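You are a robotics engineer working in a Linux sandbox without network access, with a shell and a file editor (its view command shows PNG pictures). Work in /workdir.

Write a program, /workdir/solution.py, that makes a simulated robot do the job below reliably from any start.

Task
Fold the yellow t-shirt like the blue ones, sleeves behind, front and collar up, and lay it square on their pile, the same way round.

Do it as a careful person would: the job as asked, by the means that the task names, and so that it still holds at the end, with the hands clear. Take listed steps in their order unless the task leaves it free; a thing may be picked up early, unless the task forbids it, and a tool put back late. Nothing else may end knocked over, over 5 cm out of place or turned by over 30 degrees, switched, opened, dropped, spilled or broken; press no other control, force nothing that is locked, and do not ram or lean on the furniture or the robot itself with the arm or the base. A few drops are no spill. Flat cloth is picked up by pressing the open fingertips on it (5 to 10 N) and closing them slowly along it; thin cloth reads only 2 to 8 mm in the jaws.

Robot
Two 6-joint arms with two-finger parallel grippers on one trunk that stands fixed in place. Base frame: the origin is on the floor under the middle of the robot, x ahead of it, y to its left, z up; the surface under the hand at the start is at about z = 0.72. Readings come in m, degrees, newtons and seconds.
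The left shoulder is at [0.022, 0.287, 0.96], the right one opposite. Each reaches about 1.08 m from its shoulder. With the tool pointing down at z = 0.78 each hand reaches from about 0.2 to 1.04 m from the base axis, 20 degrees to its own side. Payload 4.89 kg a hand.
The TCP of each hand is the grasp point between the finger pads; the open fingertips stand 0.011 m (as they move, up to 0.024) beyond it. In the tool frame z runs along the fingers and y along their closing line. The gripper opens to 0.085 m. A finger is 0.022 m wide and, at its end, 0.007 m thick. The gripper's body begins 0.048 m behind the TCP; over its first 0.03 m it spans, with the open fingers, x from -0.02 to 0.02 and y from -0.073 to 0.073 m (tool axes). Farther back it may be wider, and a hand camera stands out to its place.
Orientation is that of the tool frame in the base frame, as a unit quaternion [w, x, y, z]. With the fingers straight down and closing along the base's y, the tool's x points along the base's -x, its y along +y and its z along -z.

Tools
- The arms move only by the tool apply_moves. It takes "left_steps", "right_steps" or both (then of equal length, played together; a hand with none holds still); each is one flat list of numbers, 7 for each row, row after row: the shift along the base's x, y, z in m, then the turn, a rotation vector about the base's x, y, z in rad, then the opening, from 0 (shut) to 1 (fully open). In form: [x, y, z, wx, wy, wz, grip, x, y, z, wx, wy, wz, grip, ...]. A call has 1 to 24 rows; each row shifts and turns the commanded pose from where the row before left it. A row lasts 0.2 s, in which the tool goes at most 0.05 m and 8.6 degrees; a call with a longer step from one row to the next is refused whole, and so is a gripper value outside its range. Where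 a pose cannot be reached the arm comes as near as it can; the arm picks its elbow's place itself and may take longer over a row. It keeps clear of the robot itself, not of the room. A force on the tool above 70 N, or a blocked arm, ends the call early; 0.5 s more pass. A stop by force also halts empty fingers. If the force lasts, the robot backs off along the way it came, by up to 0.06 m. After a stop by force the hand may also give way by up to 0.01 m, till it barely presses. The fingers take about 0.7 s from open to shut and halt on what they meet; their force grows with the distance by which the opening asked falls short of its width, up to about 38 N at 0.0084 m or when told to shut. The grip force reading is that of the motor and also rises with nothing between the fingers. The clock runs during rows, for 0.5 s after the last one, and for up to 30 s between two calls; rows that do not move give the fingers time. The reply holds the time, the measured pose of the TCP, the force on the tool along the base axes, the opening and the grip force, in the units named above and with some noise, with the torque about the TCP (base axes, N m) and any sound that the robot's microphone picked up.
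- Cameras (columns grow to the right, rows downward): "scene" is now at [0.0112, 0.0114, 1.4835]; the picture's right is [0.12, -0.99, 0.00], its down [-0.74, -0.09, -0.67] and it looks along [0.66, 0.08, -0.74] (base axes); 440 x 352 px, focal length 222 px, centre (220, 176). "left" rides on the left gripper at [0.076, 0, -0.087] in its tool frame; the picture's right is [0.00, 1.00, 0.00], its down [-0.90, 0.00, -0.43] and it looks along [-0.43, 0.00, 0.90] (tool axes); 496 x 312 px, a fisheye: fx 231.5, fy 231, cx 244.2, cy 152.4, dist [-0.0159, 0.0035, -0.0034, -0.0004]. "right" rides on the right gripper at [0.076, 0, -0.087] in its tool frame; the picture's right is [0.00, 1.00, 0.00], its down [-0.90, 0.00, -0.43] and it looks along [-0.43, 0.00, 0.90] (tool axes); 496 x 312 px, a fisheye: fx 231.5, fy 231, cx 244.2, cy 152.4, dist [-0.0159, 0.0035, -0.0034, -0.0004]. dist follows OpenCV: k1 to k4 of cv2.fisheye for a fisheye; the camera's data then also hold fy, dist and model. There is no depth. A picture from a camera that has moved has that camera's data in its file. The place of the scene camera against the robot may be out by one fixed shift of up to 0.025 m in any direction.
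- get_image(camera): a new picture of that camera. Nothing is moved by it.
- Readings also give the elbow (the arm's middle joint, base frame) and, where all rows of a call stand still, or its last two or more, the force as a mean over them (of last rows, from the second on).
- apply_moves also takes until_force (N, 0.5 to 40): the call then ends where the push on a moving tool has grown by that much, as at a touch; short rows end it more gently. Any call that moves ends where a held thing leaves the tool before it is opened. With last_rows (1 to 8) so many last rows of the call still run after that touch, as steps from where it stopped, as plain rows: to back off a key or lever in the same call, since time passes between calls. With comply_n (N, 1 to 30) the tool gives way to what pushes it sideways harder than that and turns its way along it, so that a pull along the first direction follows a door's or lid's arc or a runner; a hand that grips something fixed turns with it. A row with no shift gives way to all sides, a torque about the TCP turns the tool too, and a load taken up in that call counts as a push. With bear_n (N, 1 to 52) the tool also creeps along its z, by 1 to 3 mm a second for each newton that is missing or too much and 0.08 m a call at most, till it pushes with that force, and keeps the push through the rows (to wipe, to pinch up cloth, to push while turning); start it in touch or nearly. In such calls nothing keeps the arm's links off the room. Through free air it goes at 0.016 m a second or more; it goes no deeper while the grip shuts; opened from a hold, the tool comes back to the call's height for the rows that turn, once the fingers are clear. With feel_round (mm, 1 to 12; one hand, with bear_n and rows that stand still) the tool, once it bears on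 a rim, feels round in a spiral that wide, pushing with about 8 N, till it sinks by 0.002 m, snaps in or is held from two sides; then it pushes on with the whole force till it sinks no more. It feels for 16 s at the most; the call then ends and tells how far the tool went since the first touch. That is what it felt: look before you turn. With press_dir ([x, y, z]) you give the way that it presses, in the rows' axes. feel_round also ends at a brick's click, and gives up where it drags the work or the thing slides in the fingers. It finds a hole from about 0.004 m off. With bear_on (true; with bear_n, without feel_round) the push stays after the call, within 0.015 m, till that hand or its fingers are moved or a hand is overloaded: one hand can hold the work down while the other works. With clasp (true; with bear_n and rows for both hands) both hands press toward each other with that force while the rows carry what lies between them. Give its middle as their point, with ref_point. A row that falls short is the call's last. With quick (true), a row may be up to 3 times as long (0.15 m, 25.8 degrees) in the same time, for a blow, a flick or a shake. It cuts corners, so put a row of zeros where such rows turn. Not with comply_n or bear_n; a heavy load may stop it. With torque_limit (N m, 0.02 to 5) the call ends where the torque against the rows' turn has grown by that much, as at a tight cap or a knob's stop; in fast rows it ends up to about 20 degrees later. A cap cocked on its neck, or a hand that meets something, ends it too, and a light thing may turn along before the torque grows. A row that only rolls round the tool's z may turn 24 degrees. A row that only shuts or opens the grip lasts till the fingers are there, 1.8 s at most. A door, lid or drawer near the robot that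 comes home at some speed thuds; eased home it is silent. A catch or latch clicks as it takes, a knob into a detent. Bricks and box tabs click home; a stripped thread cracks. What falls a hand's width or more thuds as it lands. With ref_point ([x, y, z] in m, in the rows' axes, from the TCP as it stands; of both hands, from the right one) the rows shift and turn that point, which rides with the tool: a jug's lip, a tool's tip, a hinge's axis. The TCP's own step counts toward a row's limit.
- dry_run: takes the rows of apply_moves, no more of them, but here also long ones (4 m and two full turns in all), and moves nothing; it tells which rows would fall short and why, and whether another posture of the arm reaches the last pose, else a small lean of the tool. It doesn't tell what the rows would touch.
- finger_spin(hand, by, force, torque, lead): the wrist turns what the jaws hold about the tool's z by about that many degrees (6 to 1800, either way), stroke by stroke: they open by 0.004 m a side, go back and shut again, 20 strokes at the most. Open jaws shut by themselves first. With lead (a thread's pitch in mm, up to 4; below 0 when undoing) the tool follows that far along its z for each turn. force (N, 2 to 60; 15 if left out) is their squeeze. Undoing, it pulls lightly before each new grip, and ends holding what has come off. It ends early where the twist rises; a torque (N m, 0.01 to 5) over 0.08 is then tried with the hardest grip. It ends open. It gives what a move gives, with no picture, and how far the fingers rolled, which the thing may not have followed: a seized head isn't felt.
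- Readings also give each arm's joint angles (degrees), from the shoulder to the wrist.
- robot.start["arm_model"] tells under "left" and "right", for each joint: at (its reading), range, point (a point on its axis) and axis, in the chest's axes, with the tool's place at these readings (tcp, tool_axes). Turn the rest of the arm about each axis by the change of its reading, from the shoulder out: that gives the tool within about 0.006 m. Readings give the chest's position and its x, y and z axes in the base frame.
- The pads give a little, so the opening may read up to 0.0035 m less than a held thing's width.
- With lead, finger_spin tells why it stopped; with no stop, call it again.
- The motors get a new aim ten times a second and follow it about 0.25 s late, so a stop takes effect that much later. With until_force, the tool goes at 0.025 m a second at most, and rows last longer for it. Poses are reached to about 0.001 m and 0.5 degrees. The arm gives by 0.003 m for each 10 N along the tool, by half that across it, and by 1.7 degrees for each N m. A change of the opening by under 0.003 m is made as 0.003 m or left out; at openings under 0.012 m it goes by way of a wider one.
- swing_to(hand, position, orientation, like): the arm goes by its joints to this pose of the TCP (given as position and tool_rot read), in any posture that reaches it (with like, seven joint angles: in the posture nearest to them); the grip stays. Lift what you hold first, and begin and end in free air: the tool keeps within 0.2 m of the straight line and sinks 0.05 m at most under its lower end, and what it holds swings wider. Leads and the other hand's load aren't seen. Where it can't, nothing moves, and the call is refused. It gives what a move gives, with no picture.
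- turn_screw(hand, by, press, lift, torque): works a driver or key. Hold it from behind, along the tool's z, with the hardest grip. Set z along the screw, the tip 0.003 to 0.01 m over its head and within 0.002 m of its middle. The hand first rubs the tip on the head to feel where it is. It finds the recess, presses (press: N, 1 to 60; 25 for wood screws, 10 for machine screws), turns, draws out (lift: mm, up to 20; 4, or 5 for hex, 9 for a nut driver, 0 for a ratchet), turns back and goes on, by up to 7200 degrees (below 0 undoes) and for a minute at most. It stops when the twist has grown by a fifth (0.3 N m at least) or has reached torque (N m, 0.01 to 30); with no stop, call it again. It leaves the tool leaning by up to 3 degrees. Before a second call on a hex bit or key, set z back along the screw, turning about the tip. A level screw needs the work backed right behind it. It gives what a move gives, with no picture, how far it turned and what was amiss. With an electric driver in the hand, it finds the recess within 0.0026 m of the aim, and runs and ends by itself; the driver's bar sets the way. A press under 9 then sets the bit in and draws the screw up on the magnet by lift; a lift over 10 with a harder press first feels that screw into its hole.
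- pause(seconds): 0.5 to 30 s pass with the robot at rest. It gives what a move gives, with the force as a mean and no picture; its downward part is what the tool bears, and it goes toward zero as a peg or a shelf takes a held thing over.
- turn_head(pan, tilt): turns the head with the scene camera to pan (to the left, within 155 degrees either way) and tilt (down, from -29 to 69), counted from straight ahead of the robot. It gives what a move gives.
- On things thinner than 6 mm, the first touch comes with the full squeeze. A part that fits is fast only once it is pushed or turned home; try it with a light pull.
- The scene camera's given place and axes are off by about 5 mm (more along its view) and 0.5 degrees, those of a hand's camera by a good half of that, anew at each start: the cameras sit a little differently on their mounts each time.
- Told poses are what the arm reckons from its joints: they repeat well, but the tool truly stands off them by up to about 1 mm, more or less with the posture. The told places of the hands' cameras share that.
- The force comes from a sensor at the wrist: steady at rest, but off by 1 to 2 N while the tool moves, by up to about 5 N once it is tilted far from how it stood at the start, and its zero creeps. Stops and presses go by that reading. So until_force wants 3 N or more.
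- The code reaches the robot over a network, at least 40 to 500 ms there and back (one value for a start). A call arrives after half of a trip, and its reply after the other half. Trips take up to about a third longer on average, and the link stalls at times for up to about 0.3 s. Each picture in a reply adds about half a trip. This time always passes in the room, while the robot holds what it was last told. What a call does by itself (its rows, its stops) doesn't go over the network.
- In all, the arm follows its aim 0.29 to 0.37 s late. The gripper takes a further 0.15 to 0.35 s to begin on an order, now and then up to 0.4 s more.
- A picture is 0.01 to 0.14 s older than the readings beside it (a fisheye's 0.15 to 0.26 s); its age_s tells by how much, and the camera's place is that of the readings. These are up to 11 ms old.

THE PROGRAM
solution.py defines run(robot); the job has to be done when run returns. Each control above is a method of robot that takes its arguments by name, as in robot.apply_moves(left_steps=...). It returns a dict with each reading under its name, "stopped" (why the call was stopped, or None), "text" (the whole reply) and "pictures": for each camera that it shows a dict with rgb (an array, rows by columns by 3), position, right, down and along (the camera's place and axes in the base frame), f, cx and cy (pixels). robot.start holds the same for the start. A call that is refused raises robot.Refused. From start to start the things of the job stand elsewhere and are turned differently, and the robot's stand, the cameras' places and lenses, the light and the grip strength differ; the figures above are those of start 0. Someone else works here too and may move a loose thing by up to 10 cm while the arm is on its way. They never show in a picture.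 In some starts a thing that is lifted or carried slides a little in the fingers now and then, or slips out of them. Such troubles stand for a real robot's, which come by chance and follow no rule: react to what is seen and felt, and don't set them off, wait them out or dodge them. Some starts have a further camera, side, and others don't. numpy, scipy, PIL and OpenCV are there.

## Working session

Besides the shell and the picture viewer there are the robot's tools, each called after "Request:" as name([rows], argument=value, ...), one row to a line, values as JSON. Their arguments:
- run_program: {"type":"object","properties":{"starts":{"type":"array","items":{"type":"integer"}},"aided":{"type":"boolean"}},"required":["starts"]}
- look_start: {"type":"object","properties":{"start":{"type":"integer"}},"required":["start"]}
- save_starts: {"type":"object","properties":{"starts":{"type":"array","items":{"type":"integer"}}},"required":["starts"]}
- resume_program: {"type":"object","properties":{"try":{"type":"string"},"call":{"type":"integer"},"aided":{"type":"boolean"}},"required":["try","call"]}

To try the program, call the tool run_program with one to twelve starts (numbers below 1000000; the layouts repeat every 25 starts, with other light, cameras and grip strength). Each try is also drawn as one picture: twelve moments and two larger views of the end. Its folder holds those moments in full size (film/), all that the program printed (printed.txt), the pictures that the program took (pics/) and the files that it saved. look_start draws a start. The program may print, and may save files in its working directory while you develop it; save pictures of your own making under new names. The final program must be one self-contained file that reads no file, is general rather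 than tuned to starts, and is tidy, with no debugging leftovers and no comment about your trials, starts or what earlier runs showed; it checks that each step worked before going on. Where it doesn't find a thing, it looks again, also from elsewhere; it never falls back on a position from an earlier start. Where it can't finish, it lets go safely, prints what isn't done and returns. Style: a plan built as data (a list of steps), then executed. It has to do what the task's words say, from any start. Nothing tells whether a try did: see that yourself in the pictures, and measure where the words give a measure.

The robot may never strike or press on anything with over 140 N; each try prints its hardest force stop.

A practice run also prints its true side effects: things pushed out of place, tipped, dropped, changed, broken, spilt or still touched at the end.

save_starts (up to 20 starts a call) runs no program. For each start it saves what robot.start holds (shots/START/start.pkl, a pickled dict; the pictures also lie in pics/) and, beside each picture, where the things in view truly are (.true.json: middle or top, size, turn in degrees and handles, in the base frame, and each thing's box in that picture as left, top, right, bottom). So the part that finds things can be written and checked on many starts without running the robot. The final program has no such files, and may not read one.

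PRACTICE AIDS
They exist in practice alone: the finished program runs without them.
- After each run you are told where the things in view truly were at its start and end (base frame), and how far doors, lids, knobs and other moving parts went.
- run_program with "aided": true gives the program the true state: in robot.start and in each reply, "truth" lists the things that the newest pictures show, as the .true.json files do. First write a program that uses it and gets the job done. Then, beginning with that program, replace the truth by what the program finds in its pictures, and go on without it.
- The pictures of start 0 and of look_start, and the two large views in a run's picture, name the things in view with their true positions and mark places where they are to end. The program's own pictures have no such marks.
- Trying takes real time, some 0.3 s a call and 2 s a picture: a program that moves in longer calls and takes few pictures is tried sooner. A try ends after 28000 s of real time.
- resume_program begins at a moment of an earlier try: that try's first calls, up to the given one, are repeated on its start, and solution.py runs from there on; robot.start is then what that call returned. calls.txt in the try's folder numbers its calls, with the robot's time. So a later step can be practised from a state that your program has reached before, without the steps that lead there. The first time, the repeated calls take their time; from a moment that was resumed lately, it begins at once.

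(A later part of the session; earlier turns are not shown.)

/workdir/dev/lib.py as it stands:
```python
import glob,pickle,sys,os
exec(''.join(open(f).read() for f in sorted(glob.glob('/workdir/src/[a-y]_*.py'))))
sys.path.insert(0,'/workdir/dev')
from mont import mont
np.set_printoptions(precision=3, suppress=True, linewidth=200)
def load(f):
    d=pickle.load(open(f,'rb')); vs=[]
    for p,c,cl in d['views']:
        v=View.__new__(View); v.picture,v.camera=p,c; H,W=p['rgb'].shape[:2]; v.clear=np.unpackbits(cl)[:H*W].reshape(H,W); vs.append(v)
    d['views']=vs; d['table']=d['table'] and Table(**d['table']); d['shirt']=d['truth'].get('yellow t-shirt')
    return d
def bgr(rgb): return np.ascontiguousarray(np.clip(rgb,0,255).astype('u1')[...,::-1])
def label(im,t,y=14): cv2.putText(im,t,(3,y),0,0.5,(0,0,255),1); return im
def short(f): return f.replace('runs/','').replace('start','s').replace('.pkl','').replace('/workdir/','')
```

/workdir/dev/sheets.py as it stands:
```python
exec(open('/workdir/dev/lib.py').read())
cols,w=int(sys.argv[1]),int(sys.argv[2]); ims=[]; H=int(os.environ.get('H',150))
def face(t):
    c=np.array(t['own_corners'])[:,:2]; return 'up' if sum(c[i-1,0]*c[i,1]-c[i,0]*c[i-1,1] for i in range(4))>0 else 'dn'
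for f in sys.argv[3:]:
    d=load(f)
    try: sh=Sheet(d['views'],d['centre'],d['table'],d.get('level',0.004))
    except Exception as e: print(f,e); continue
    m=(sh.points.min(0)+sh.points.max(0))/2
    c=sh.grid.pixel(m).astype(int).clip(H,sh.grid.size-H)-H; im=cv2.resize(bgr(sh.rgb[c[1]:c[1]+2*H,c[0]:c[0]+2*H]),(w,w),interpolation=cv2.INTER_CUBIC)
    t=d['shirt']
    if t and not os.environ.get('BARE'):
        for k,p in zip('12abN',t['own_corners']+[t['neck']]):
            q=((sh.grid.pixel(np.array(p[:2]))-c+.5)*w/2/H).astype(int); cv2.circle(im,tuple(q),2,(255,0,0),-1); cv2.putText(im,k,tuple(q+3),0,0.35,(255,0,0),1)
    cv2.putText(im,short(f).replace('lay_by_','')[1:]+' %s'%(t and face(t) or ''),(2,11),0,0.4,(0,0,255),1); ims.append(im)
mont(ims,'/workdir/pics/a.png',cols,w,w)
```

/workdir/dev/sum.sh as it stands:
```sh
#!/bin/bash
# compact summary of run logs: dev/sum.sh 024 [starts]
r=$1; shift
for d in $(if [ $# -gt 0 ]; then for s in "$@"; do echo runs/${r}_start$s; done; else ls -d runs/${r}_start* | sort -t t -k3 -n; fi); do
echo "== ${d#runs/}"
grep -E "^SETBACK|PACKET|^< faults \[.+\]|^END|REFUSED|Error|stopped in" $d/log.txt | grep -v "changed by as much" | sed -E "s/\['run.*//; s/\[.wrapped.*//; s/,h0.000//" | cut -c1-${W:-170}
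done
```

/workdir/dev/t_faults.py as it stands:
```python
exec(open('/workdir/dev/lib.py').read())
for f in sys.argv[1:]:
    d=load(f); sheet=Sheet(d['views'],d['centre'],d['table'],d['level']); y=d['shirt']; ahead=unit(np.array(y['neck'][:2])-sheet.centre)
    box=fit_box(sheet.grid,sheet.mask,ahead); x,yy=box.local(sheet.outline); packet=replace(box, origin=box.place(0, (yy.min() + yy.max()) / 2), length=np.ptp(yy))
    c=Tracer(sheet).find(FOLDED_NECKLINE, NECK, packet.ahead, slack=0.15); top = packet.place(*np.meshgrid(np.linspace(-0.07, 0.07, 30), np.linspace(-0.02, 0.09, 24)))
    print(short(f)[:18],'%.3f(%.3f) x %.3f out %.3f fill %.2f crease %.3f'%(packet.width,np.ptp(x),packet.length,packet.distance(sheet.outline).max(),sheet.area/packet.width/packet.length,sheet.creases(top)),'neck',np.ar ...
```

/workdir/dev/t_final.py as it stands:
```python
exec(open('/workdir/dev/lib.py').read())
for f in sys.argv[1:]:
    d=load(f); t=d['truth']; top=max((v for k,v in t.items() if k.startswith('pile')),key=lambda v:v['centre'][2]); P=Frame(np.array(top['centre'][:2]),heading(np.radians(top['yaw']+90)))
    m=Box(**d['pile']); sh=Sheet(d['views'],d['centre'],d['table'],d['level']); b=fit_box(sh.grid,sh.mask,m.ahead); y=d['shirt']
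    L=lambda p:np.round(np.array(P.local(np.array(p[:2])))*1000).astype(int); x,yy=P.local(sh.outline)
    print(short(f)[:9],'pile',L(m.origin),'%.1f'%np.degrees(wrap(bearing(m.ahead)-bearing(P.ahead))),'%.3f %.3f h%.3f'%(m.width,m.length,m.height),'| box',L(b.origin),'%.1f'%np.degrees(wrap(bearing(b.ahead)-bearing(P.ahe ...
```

```bash
cd /workdir; W=130 dev/sum.sh 028 | uniq; python3 dev/t_final.py runs/028_*/v*check_stack.pkl | sed 's/np.int64//g'; python3 dev/t_faults.py runs/028*/v*{turn_over,check_stack}.pkl
```

```text
== 028_start7
  PACKET B([0.713 0.309],-16.0,0.174x0.234)
  PACKET B([0.637 0.279],167.3,0.183x0.250)
  PACKET B([0.841 0.432],99.2,0.184x0.248)
  PACKET B([0.902 0.464],69.5,0.189x0.247)
  PACKET B([0.886 0.141],60.1,0.196x0.246)
END 106 228.1
== 028_start9
  PACKET B([ 0.615 -0.291],-162.3,0.173x0.228)
  PACKET B([ 0.611 -0.295],16.2,0.183x0.232)
< faults [something sticks out]
SETBACK ('the shirt is not folded neatly: something sticks out',) 
END 111 286.1
== 028_start10
  PACKET B([0.74  0.346],-10.4,0.171x0.235)
  PACKET B([0.633 0.308],166.6,0.192x0.260)
< faults [its size is off]
SETBACK ('the shirt is not folded neatly: its size is off',) 
END 112 286.4
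== 028_start11
SETBACK ('the fingers caught no cloth',) 
END 126 288.2
== 028_start13
  PACKET B([0.584 0.012],179.6,0.172x0.221)
  PACKET B([0.599 0.008],-0.8,0.180x0.240)
  PACKET B([ 0.879 -0.364],27.7,0.182x0.242)
  PACKET B([ 0.717 -0.634],28.9,0.202x0.246)
< faults [its collar does not show in the middle]
SETBACK ('the shirt is not folded neatly: its collar does not show in the middle',) 
  PACKET B([ 0.716 -0.635],29.4,0.203x0.247)
  PACKET B([ 0.539 -0.461],-37.0,0.192x0.236)
  PACKET B([ 0.871 -0.352],28.5,0.201x0.238)
END 131 285.7
== 028_start14
  PACKET B([ 0.592 -0.005],178.8,0.179x0.225)
  PACKET B([ 0.646 -0.01 ],-0.1,0.185x0.232)
  PACKET B([ 0.928 -0.196],22.3,0.186x0.236)
  PACKET B([ 0.744 -0.447],19.4,0.194x0.238)
END 95 211.5
== 028_start16
END 113 287.6
== 028_start18
  PACKET B([ 0.608 -0.005],-179.2,0.173x0.223)
  PACKET B([ 0.638 -0.006],6.0,0.179x0.234)
  PACKET B([ 0.942 -0.315],12.5,0.178x0.234)
  PACKET B([ 0.71  -0.531],16.6,0.188x0.236)
END 95 229.1
== 028_start19
END 115 287.3
== 028_start20
SETBACK ("the arms are in each other's way",) ['fold_side:1617', 'fold:1607', 'wrapped:1828', 'pinch:1036', 'plan_pinches:1030']
END 81 155.3
== 028_start21
  PACKET B([0.673 0.016],-178.8,0.177x0.211)
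  PACKET B([0.692 0.008],-2.5,0.175x0.224)
  PACKET B([ 1.074 -0.525],-16.6,0.177x0.221)
  PACKET B([ 0.791 -0.677],-30.5,0.183x0.225)
SETBACK ('the shirt does not lie square on the pile',) ['<module>:74', 'run:1867', 'run:1772', 'wrapped:1828', 'check_stack:1735']
  PACKET B([ 0.792 -0.676],-29.9,0.183x0.226)
  PACKET B([ 0.689 -0.382],-39.7,0.181x0.224)
  PACKET B([ 1.075 -0.53 ],-19.2,0.184x0.225)
  PACKET B([ 0.802 -0.664],-26.1,0.194x0.222)
END 113 251.1
== 028_start22
  PACKET B([0.652 0.002],-176.3,0.176x0.217)
  PACKET B([0.693 0.019],6.6,0.183x0.223)
  PACKET B([ 0.986 -0.187],15.1,0.182x0.219)
  PACKET B([ 0.845 -0.464],11.9,0.196x0.225)
END 85 212.2
028_s13/v pile [ 1 -1] -0.6 0.189 0.228 h0.030 | box [4 0] -1.1 0.202 0.231 ext x [-107.  116.] y [-128.  120.] | true mid [8 8] neck [ -23 -115] hem ((83), (-85), 1) ((-29), (-66), 12) top 38
028_s14/v pile [ 0 -1] 0.0 0.188 0.228 h0.039 | box [-1 -7] -2.6 0.194 0.223 ext x [-99. 106.] y [-130.  112.] | true mid [4 4] neck [  -1 -116] hem ((62), (-98), 1) ((-41), (-74), 14) top 34
028_s18/v pile [ 4 -3] -1.7 0.189 0.228 h0.033 | box [11  2] 0.6 0.188 0.227 ext x [-84. 111.] y [-119.  118.] | true mid [16  4] neck [  15 -116] hem ((81), (-76), 11) ((-17), (-62), 2) top 35
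028_s21/v pile [-1  1] 0.2 0.188 0.230 h0.033 | box [-17   2] -7.5 0.183 0.216 ext x [-119.   79.] y [-116.  120.] | true mid [-11   6] neck [ -38 -101] hem ((17), (-95), 5) ((-52), (-77), 13) top 36
028_s21/v pile [0 0] -0.3 0.189 0.230 h0.033 | box [-1 -2] -3.1 0.194 0.217 ext x [-107.  100.] y [-115.  110.] | true mid [2 1] neck [-20 -99] hem ((33), (-101), 10) ((-35), (-79), 20) top 40
028_s22/v pile [-1 -2] 0.0 0.188 0.228 h0.033 | box [-9  0] -0.1 0.196 0.215 ext x [-109.  102.] y [-114.  110.] | true mid [-3  8] neck [ -20 -103] hem ((59), (-109), 1) ((-46), (-90), 8) top 34
028_s7/v1 pile [2 3] -0.6 0.194 0.229 h0.036 | box [13  6] 0.1 0.196 0.234 ext x [-86. 120.] y [-118.  128.] | true mid [21 16] neck [   9 -110] hem ((102), (-66), 0) ((-3), (-45), 13) top 45
028_s10/v09_turn_o 0.192(0.204) x 0.260 out 0.007 fill 0.92 crease 0.000 neck [ 0.002 -0.1  ] [0.22 0.75 0.68] top 39 ['size is of']
028_s13/v11_turn_o 0.180(0.188) x 0.240 out 0.006 fill 0.93 crease 0.000 neck [-0.003 -0.089] [0.67 0.43 0.76] top 39 []
028_s14/v09_turn_o 0.185(0.188) x 0.232 out 0.002 fill 0.93 crease 0.001 neck [ 0.011 -0.084] [0.24 0.88 0.72] top 40 []
028_s18/v09_turn_o 0.179(0.189) x 0.234 out 0.007 fill 0.92 crease 0.006 neck [ 0.003 -0.086] [0.28 0.67 0.71] top 36 []
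028_s21/v08_turn_o 0.175(0.181) x 0.224 out 0.005 fill 0.95 crease 0.000 neck [-0.003 -0.084] [0.18 0.92 0.59] top 35 []
028_s22/v08_turn_o 0.183(0.187) x 0.223 out 0.002 fill 0.92 crease 0.013 neck [ 0.005 -0.081] [0.38 0.74 0.74] top 39 []
028_s7/v10_turn_ov 0.183(0.191) x 0.250 out 0.006 fill 0.92 crease 0.000 neck [ 0.005 -0.093] [0.33 0.77 0.86] top 38 []
028_s9/v11_turn_ov 0.183(0.205) x 0.232 out 0.017 fill 0.93 crease 0.011 neck [-0.016 -0.084] [0.46 0.55 0.74] top 36 ['thing stic']
028_s13/v13_check_ 0.202(0.222) x 0.246 out 0.011 fill 0.90 crease 0.010 neck [-0.028 -0.089] [0.79 0.36 0.87] top 80 ['collar doe']
028_s14/v11_check_ 0.194(0.207) x 0.238 out 0.013 fill 0.93 crease 0.007 neck [ 0.001 -0.089] [0.77 0.6  0.91] top 76 []
028_s18/v11_check_ 0.188(0.194) x 0.236 out 0.005 fill 0.93 crease 0.017 neck [-0.003 -0.095] [0.79 0.45 0.81] top 77 []
028_s21/v10_check_ 0.183(0.199) x 0.225 out 0.015 fill 0.95 crease 0.006 neck [-0.01  -0.084] [0.23 0.72 0.61] top 78 []
028_s21/v15_check_ 0.194(0.207) x 0.222 out 0.009 fill 0.94 crease 0.000 neck [-0.016 -0.085] [0.46 0.21 0.36] top 82 []
028_s22/v10_check_ 0.196(0.211) x 0.225 out 0.013 fill 0.93 crease 0.006 neck [-0.012 -0.083] [0.76 0.3  0.6 ] top 76 []
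028_s7/v13_check_s 0.196(0.206) x 0.246 out 0.009 fill 0.93 crease 0.000 neck [-0.017 -0.095] [0.57 0.67 0.69] top 87 []
```

```bash
cd /workdir && rm -f pics/a.png; R=runs/028_start; H=150 BARE=1 python3 dev/sheets.py 8 230 $(for s in 14 18 22 21 13; do ls ${R}$s/v*pkl | grep -B1 -A12 -m1 fold_side | grep -v line_up | head -8 > /tmp/x; cat /tmp/x; n=$(wc -l < /tmp/x); for i in $(seq $n 7); do tail -1 /tmp/x; done; done)
```

```text
(no output)
```

View /workdir/pics/a.png

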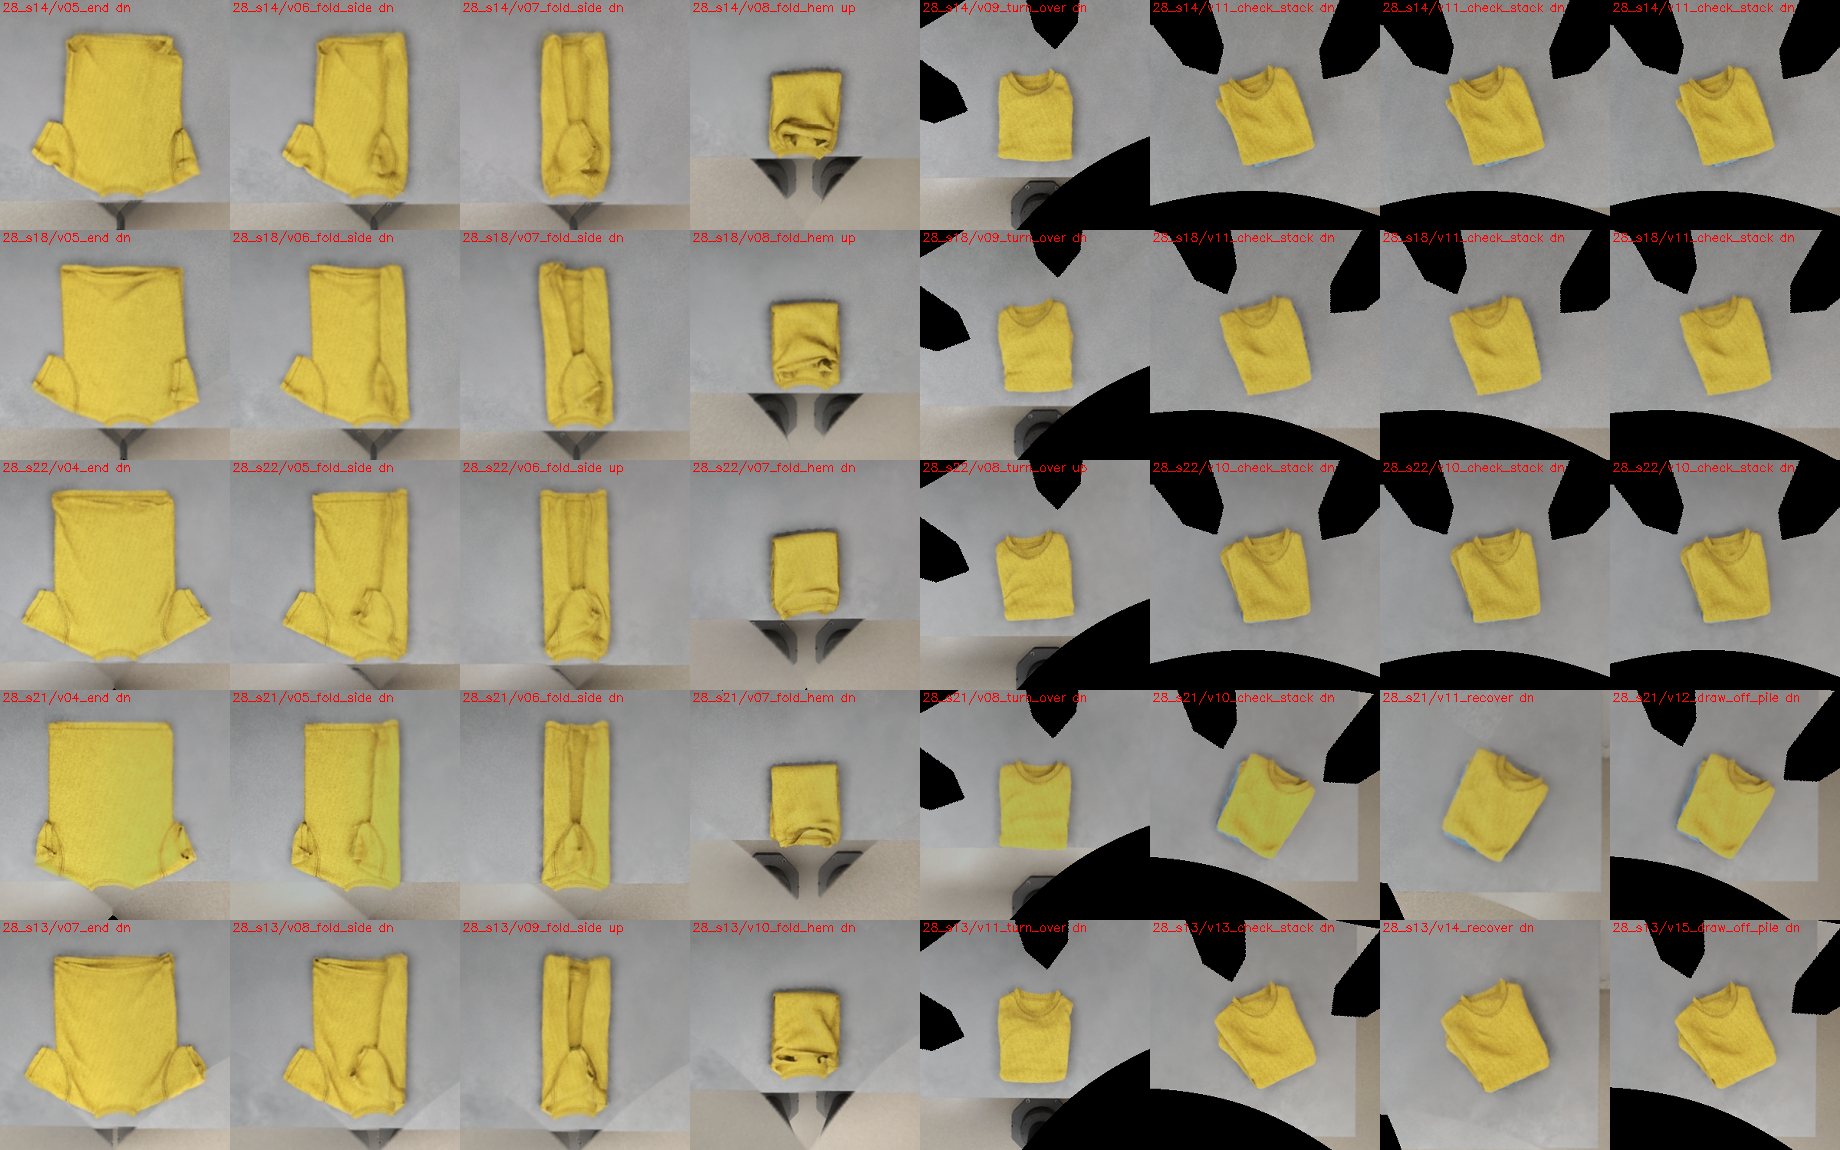

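```bash
cd /workdir && rm -f pics/a.png; R=runs/028_start; H=170 python3 dev/sheets.py 10 190 $(for s in 19 16 11; do ls ${R}$s/v*pkl | head -20 > /tmp/x; cat /tmp/x; n=$(wc -l < /tmp/x); for i in $(seq $n 19); do tail -1 /tmp/x; done; done); grep -B3 -A3 -m1 SETBACK ${R}20/log.txt | cut -c1-420; grep -B12 -A3 -m1 SETBACK ${R}11/log.txt | cut -c1-300; grep -n PILE ${R}11/log.txt
```

```text
< flat_shirt F([ 0.531 -0.022],-178.6)
> [41 96s] fold_side 1 True 
> [41 96s] pinch {left:Grip(edge=[ 0.666 -0.247] inward=[-0.025  1.   ] bite=0.026 rake=0.070 top=0.015 outside=0.012 turn=0.000 force=4.500) right:Grip(edge=[ 0.929 -0.169] inward=[-0.025  1.   ] bite=0.020 rake=0.070 top=0.015 outside=0.012 turn=0.000 force=4.500)} 
SETBACK ("the arms are in each other's way",) ['fold_side:1617', 'fold:1607', 'wrapped:1828', 'pinch:1036', 'plan_pinches:1030']
PRINT Could not fold the first sleeve behind: the arms are in each other's way.
  42 99.1 recover/see/look/travel/travel l[0.746 0.103 1.116] F[0.4 0.2 0.2] o84.7 r[ 0.773 -0.119  1.109] F[ 0.4 -0.6 -0.2] o85.1 
  43 pic left
SAVE 9 fold_side call 82 {'top_z': 0.764, 'own_corners': [[0.575, -0.049, 0.719], [0.578, 0.126, 0.735], [0.871, 0.13, 0.742], [0.883, -0.112, 0.721]], 'lies_open': 0.72, 'neck': [0.998, 0.111, 0.722]}
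  area 0.104 hidden 0
< find M([1.007 0.109],2,s0.42 colla0.83 back 0.76 front-0.07 shoul0.28 shoul0.95)
> [82 188s] fold_side -1 False 
> [82 188s] pinch {right:Grip(edge=[ 0.875 -0.11 ] inward=[0.007 1.   ] bite=0.026 rake=0.070 top=0.015 outside=0.012 turn=0.000 force=4.500) left:Grip(edge=[ 0.61  -0.044] inward=[0.007 1.   ] bite=0.020 rake=0.070 top=0.015 outside=0.012 turn=0.000 force=4.500)} 
  83 191.4 fold/pinch/squeeze/travel/travel l[ 0.611 -0.042  0.761] F[-0.3  0.   0.5] o32.4 r[ 0.875 -0.104  0.761] F[-2.   1.1  2.7] o39.2 
  84 192.5 fold_side/fold/pinch/squeeze r[ 0.875 -0.104  0.76 ] F[-0.2  1.3  1.6] o39.2 stopped in row 1 (right hand): the force on the tool changed by as much as was asked; the 
  85 194.2 fold_side/fold/pinch/squeeze l[ 0.61  -0.042  0.744] F[-0.2  0.   1.1] o32.4 stopped in row 2 (left hand): the force on the tool changed by as much as was asked; the c
  86 195.8 fold_side/fold/pinch/squeeze l[ 0.611 -0.026  0.745] F[ 0.3 -2.   8.1] o2.9 r[ 0.875 -0.086  0.757] F[ 0.6 -0.4 -0.4] o0.0 
  87 198.4 fold/pinch/squeeze/travel/travel r[ 0.875 -0.096  0.761] F[-1.6 -0.5  9.7] o59.9 
  88 199.5 fold_side/fold/pinch/squeeze r[ 0.875 -0.097  0.758] F[-0.5  1.3  0.3] o59.6 stopped in row 1 (right hand): the force on the tool changed by as much as was asked; the 
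  89 201.2 fold_side/fold/pinch/squeeze r[ 0.875 -0.067  0.758] F[-0.1 -0.2 -0.3] o0.0 
SETBACK ('the fingers caught no cloth',) ['wrapped:1828', 'fold_side:1617', 'fold:1607', 'wrapped:1828', 'pinch:1042']
PRINT Could not fold the second sleeve behind: the fingers caught no cloth.
  90 203.1 _run_code/recover/release_all r[ 0.875 -0.067  0.833] F[ 0.3  0.4 -1. ] o30.1 
  91 205.4 recover/see/look/travel/travel l[0.774 0.184 1.115] F[-0.1 -0.2 -0.1] o85.1 r[ 0.756 -0.077  1.123] F[-0.4  0.  -0.4] o85.1 
10:PILE B([ 0.876 -0.229],22.8,0.189x0.231,h0.033) [('pile0.75', [0.875, -0.227, 0.751], 24.0), ('pile0.73', [0.872, -0.225, 0.73], 21.0)]
172:PILE B([ 0.868 -0.246],-75.5,0.230x0.250,h0.033) [('pile0.75', [0.868, -0.204, 0.751], 12.0), ('pile0.73', [0.875, -0.271, 0.73], 20.0), ('pile0.78', [0.874, -0.208, 0.775], 23.0), ('pile0.77', [0.869, -0.21, 0.774], 19.0), ('pile0.76', [0.871, -0.208, 0.764], 16.0)]
```

View /workdir/pics/a.png

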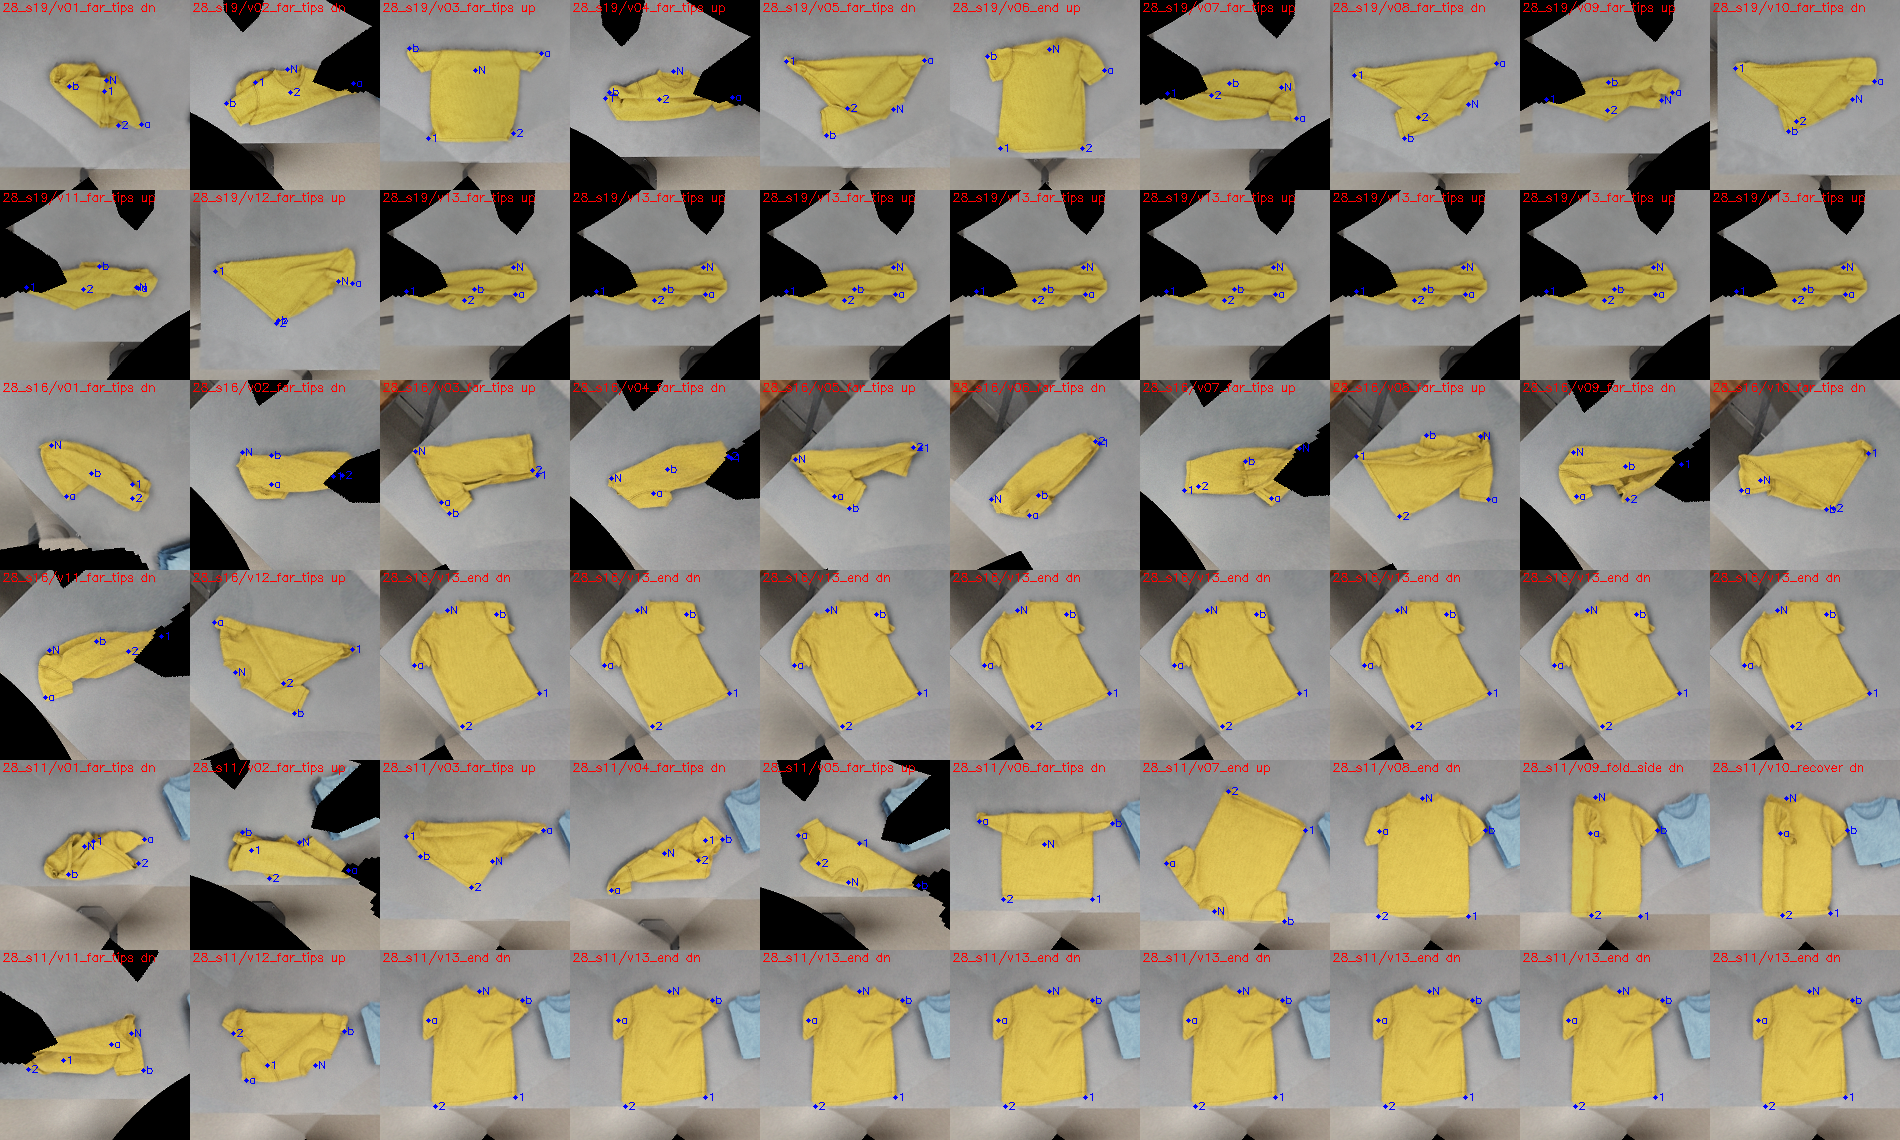

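```bash
cd /workdir && R=runs/028_start; grep -E "^SAVE|^< (find M|should|flat)|area" ${R}19/log.txt | cut -c1-150 | sed "s/{'top.*//" | head -50; grep -E "^> .*(lay_by|trail|pinch)" ${R}16/log.txt | cut -c1-100 | head -30
```

```text
< find M([ 0.768 -0.162],20,s0.47 colla0.82 back 0.81 front0.15 shoul0.61 shoul0.24 armho0.00 armho0.01)
< shoulders_free False
< flat_shirt None
< find M([ 1.102 -0.148],0,s0.31 hem0.35 stitc0.62 flank0.00 flank0.14)
SAVE 1 lay_by_far_tips call 15 
  area 0.044 hidden 0
SAVE 2 lay_by_far_tips call 22 
  area 0.052 hidden 89
SAVE 3 lay_by_far_tips call 31 
  area 0.106 hidden 0
< find M([ 0.546 -0.027],175,s0.37 colla0.64 back 0.61 front-0.00 shoul0.53 shoul0.29 armho0.08 armho0.00)
< shoulders_free False
< flat_shirt None
< find M([ 0.719 -0.34 ],-90,s0.58 hem0.59 stitc0.07 flank0.95 flank0.88)
SAVE 4 lay_by_far_tips call 38 
  area 0.048 hidden 104
SAVE 5 lay_by_far_tips call 47 
  area 0.083 hidden 0
< find M([ 0.683 -0.191],-140,s0.61 colla0.58 back 0.49 front-0.04 shoul0.79 shoul0.81 armho0.54 armho0.50)
< shoulders_free True
< flat_shirt None
< find M([ 0.571 -0.287],-139,s0.16 hem0.01 stitc0.05 flank0.00 flank0.65)
SAVE 6 lay_by_end call 56 
  area 0.125 hidden 0
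< find M([ 0.497 -0.031],-170,s0.43 colla0.59 back 0.62 front-0.01 shoul0.15 shoul0.61 armho0.48 armho0.12)
< shoulders_free False
< flat_shirt None
< find M([0.931 0.036],5,s0.52 hem0.59 stitc0.67 flank0.20 flank0.58)
SAVE 7 lay_by_far_tips call 63 
  area 0.058 hidden 96
SAVE 8 lay_by_far_tips call 72 
  area 0.081 hidden 0
< find M([0.772 0.017],20,s0.54 colla0.71 back 0.96 front0.20 shoul0.88 shoul0.18 armho0.07 armho0.00)
< shoulders_free False
< flat_shirt None
< find M([1.054 0.229],25,s0.34 hem0.58 stitc0.41 flank0.31 flank0.03)
SAVE 9 lay_by_far_tips call 79 
  area 0.042 hidden 87
SAVE 10 lay_by_far_tips call 88 
  area 0.076 hidden 0
< find M([0.703 0.016],-145,s0.48 colla0.51 back 0.47 front0.07 shoul0.66 shoul0.48 armho0.13 armho0.52)
< shoulders_free False
< flat_shirt None
< find M([0.463 0.004],-175,s0.50 hem0.90 stitc0.66 flank0.35 flank0.00)
SAVE 11 lay_by_far_tips call 95 
  area 0.039 hidden 91
SAVE 12 lay_by_far_tips call 104 
  area 0.074 hidden 0
< find M([0.856 0.027],-5,s0.42 colla0.56 back 0.66 front0.01 shoul0.82 shoul0.32 armho0.04 armho-0.00)
< shoulders_free False
> [7 10s] lay_by_far_tips 
> [7 10s] trail [ 0.431 -0.509] 0.420 
> [7 10s] pinch {right:Grip(edge=[ 0.547 -0.465] inward=[-0.883 -0.47 ] bite=0.035 rake=0.070 top=0.
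> [15 31s] trail [ 0.562 -0.312] 0.470 
> [15 31s] pinch {right:Grip(edge=[ 0.397 -0.669] inward=[0.36  0.933] bite=0.035 rake=0.070 top=0.0
> [22 51s] pinch {left:Grip(edge=[ 0.692 -0.229] inward=[-0.008 -1.   ] bite=0.035 rake=0.070 top=0.
> [31 73s] lay_by_far_tips 
> [31 73s] trail [ 0.851 -0.29 ] 0.470 
> [31 73s] pinch {right:Grip(edge=[ 0.826 -0.515] inward=[0.497 0.868] bite=0.035 rake=0.070 top=0.0
> [38 93s] pinch {left:Grip(edge=[ 0.692 -0.156] inward=[ 0.394 -0.919] bite=0.035 rake=0.070 top=0.
> [47 114s] lay_by_far_tips 
> [47 114s] trail [ 0.862 -0.273] 0.420 
> [47 114s] pinch {right:Grip(edge=[ 0.94  -0.515] inward=[-0.202  0.979] bite=0.035 rake=0.070 top=
> [55 134s] trail [ 0.938 -0.463] 0.470 
> [55 134s] pinch {right:Grip(edge=[ 0.695 -0.112] inward=[ 0.781 -0.625] bite=0.035 rake=0.070 top=
> [62 155s] pinch {left:Grip(edge=[ 0.654 -0.176] inward=[ 0.59  -0.808] bite=0.035 rake=0.070 top=0
> [71 177s] lay_by_far_tips 
> [71 177s] trail [ 0.838 -0.325] 0.470 
> [71 177s] pinch {right:Grip(edge=[ 0.902 -0.061] inward=[-0.526 -0.85 ] bite=0.035 rake=0.070 top=
> [78 197s] pinch {left:Grip(edge=[ 0.728 -0.158] inward=[ 0.173 -0.985] bite=0.035 rake=0.070 top=0
> [87 218s] lay_by_far_tips 
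> [87 218s] trail [ 0.858 -0.292] 0.470 
> [87 218s] pinch {right:Grip(edge=[ 0.946 -0.529] inward=[-0.075  0.997] bite=0.035 rake=0.070 top=
> [94 238s] pinch {left:Grip(edge=[ 0.562 -0.176] inward=[ 0.767 -0.642] bite=0.035 rake=0.070 top=0
> [103 260s] lay_by_end {left:Grip(edge=[ 0.826 -0.185] inward=[ 0.574 -0.819] bite=0.030 rake=0.070
> [103 260s] pinch {left:Grip(edge=[ 0.826 -0.185] inward=[ 0.574 -0.819] bite=0.030 rake=0.070 top=
> [112 284s] pinch {left:Grip(edge=[ 0.707 -0.044] inward=[ 0.466 -0.885] bite=0.026 rake=0.070 top=
```

```bash
cd /workdir && rm -f pics/a.png; R=runs/028_start; H=150 python3 dev/sheets.py 8 230 $(for s in 7 9 10; do ls ${R}$s/v*pkl | grep -B1 -A12 -m1 fold_side | grep -v line_up | head -8 > /tmp/x; cat /tmp/x; n=$(wc -l < /tmp/x); for i in $(seq $n 7); do tail -1 /tmp/x; done; done) ${R}19/v03* ${R}19/v06* ${R}19/v08* ${R}19/v10* ${R}16/v03* ${R}16/v05* ${R}16/v08* ${R}16/v10*
```

```text
(no output)
```

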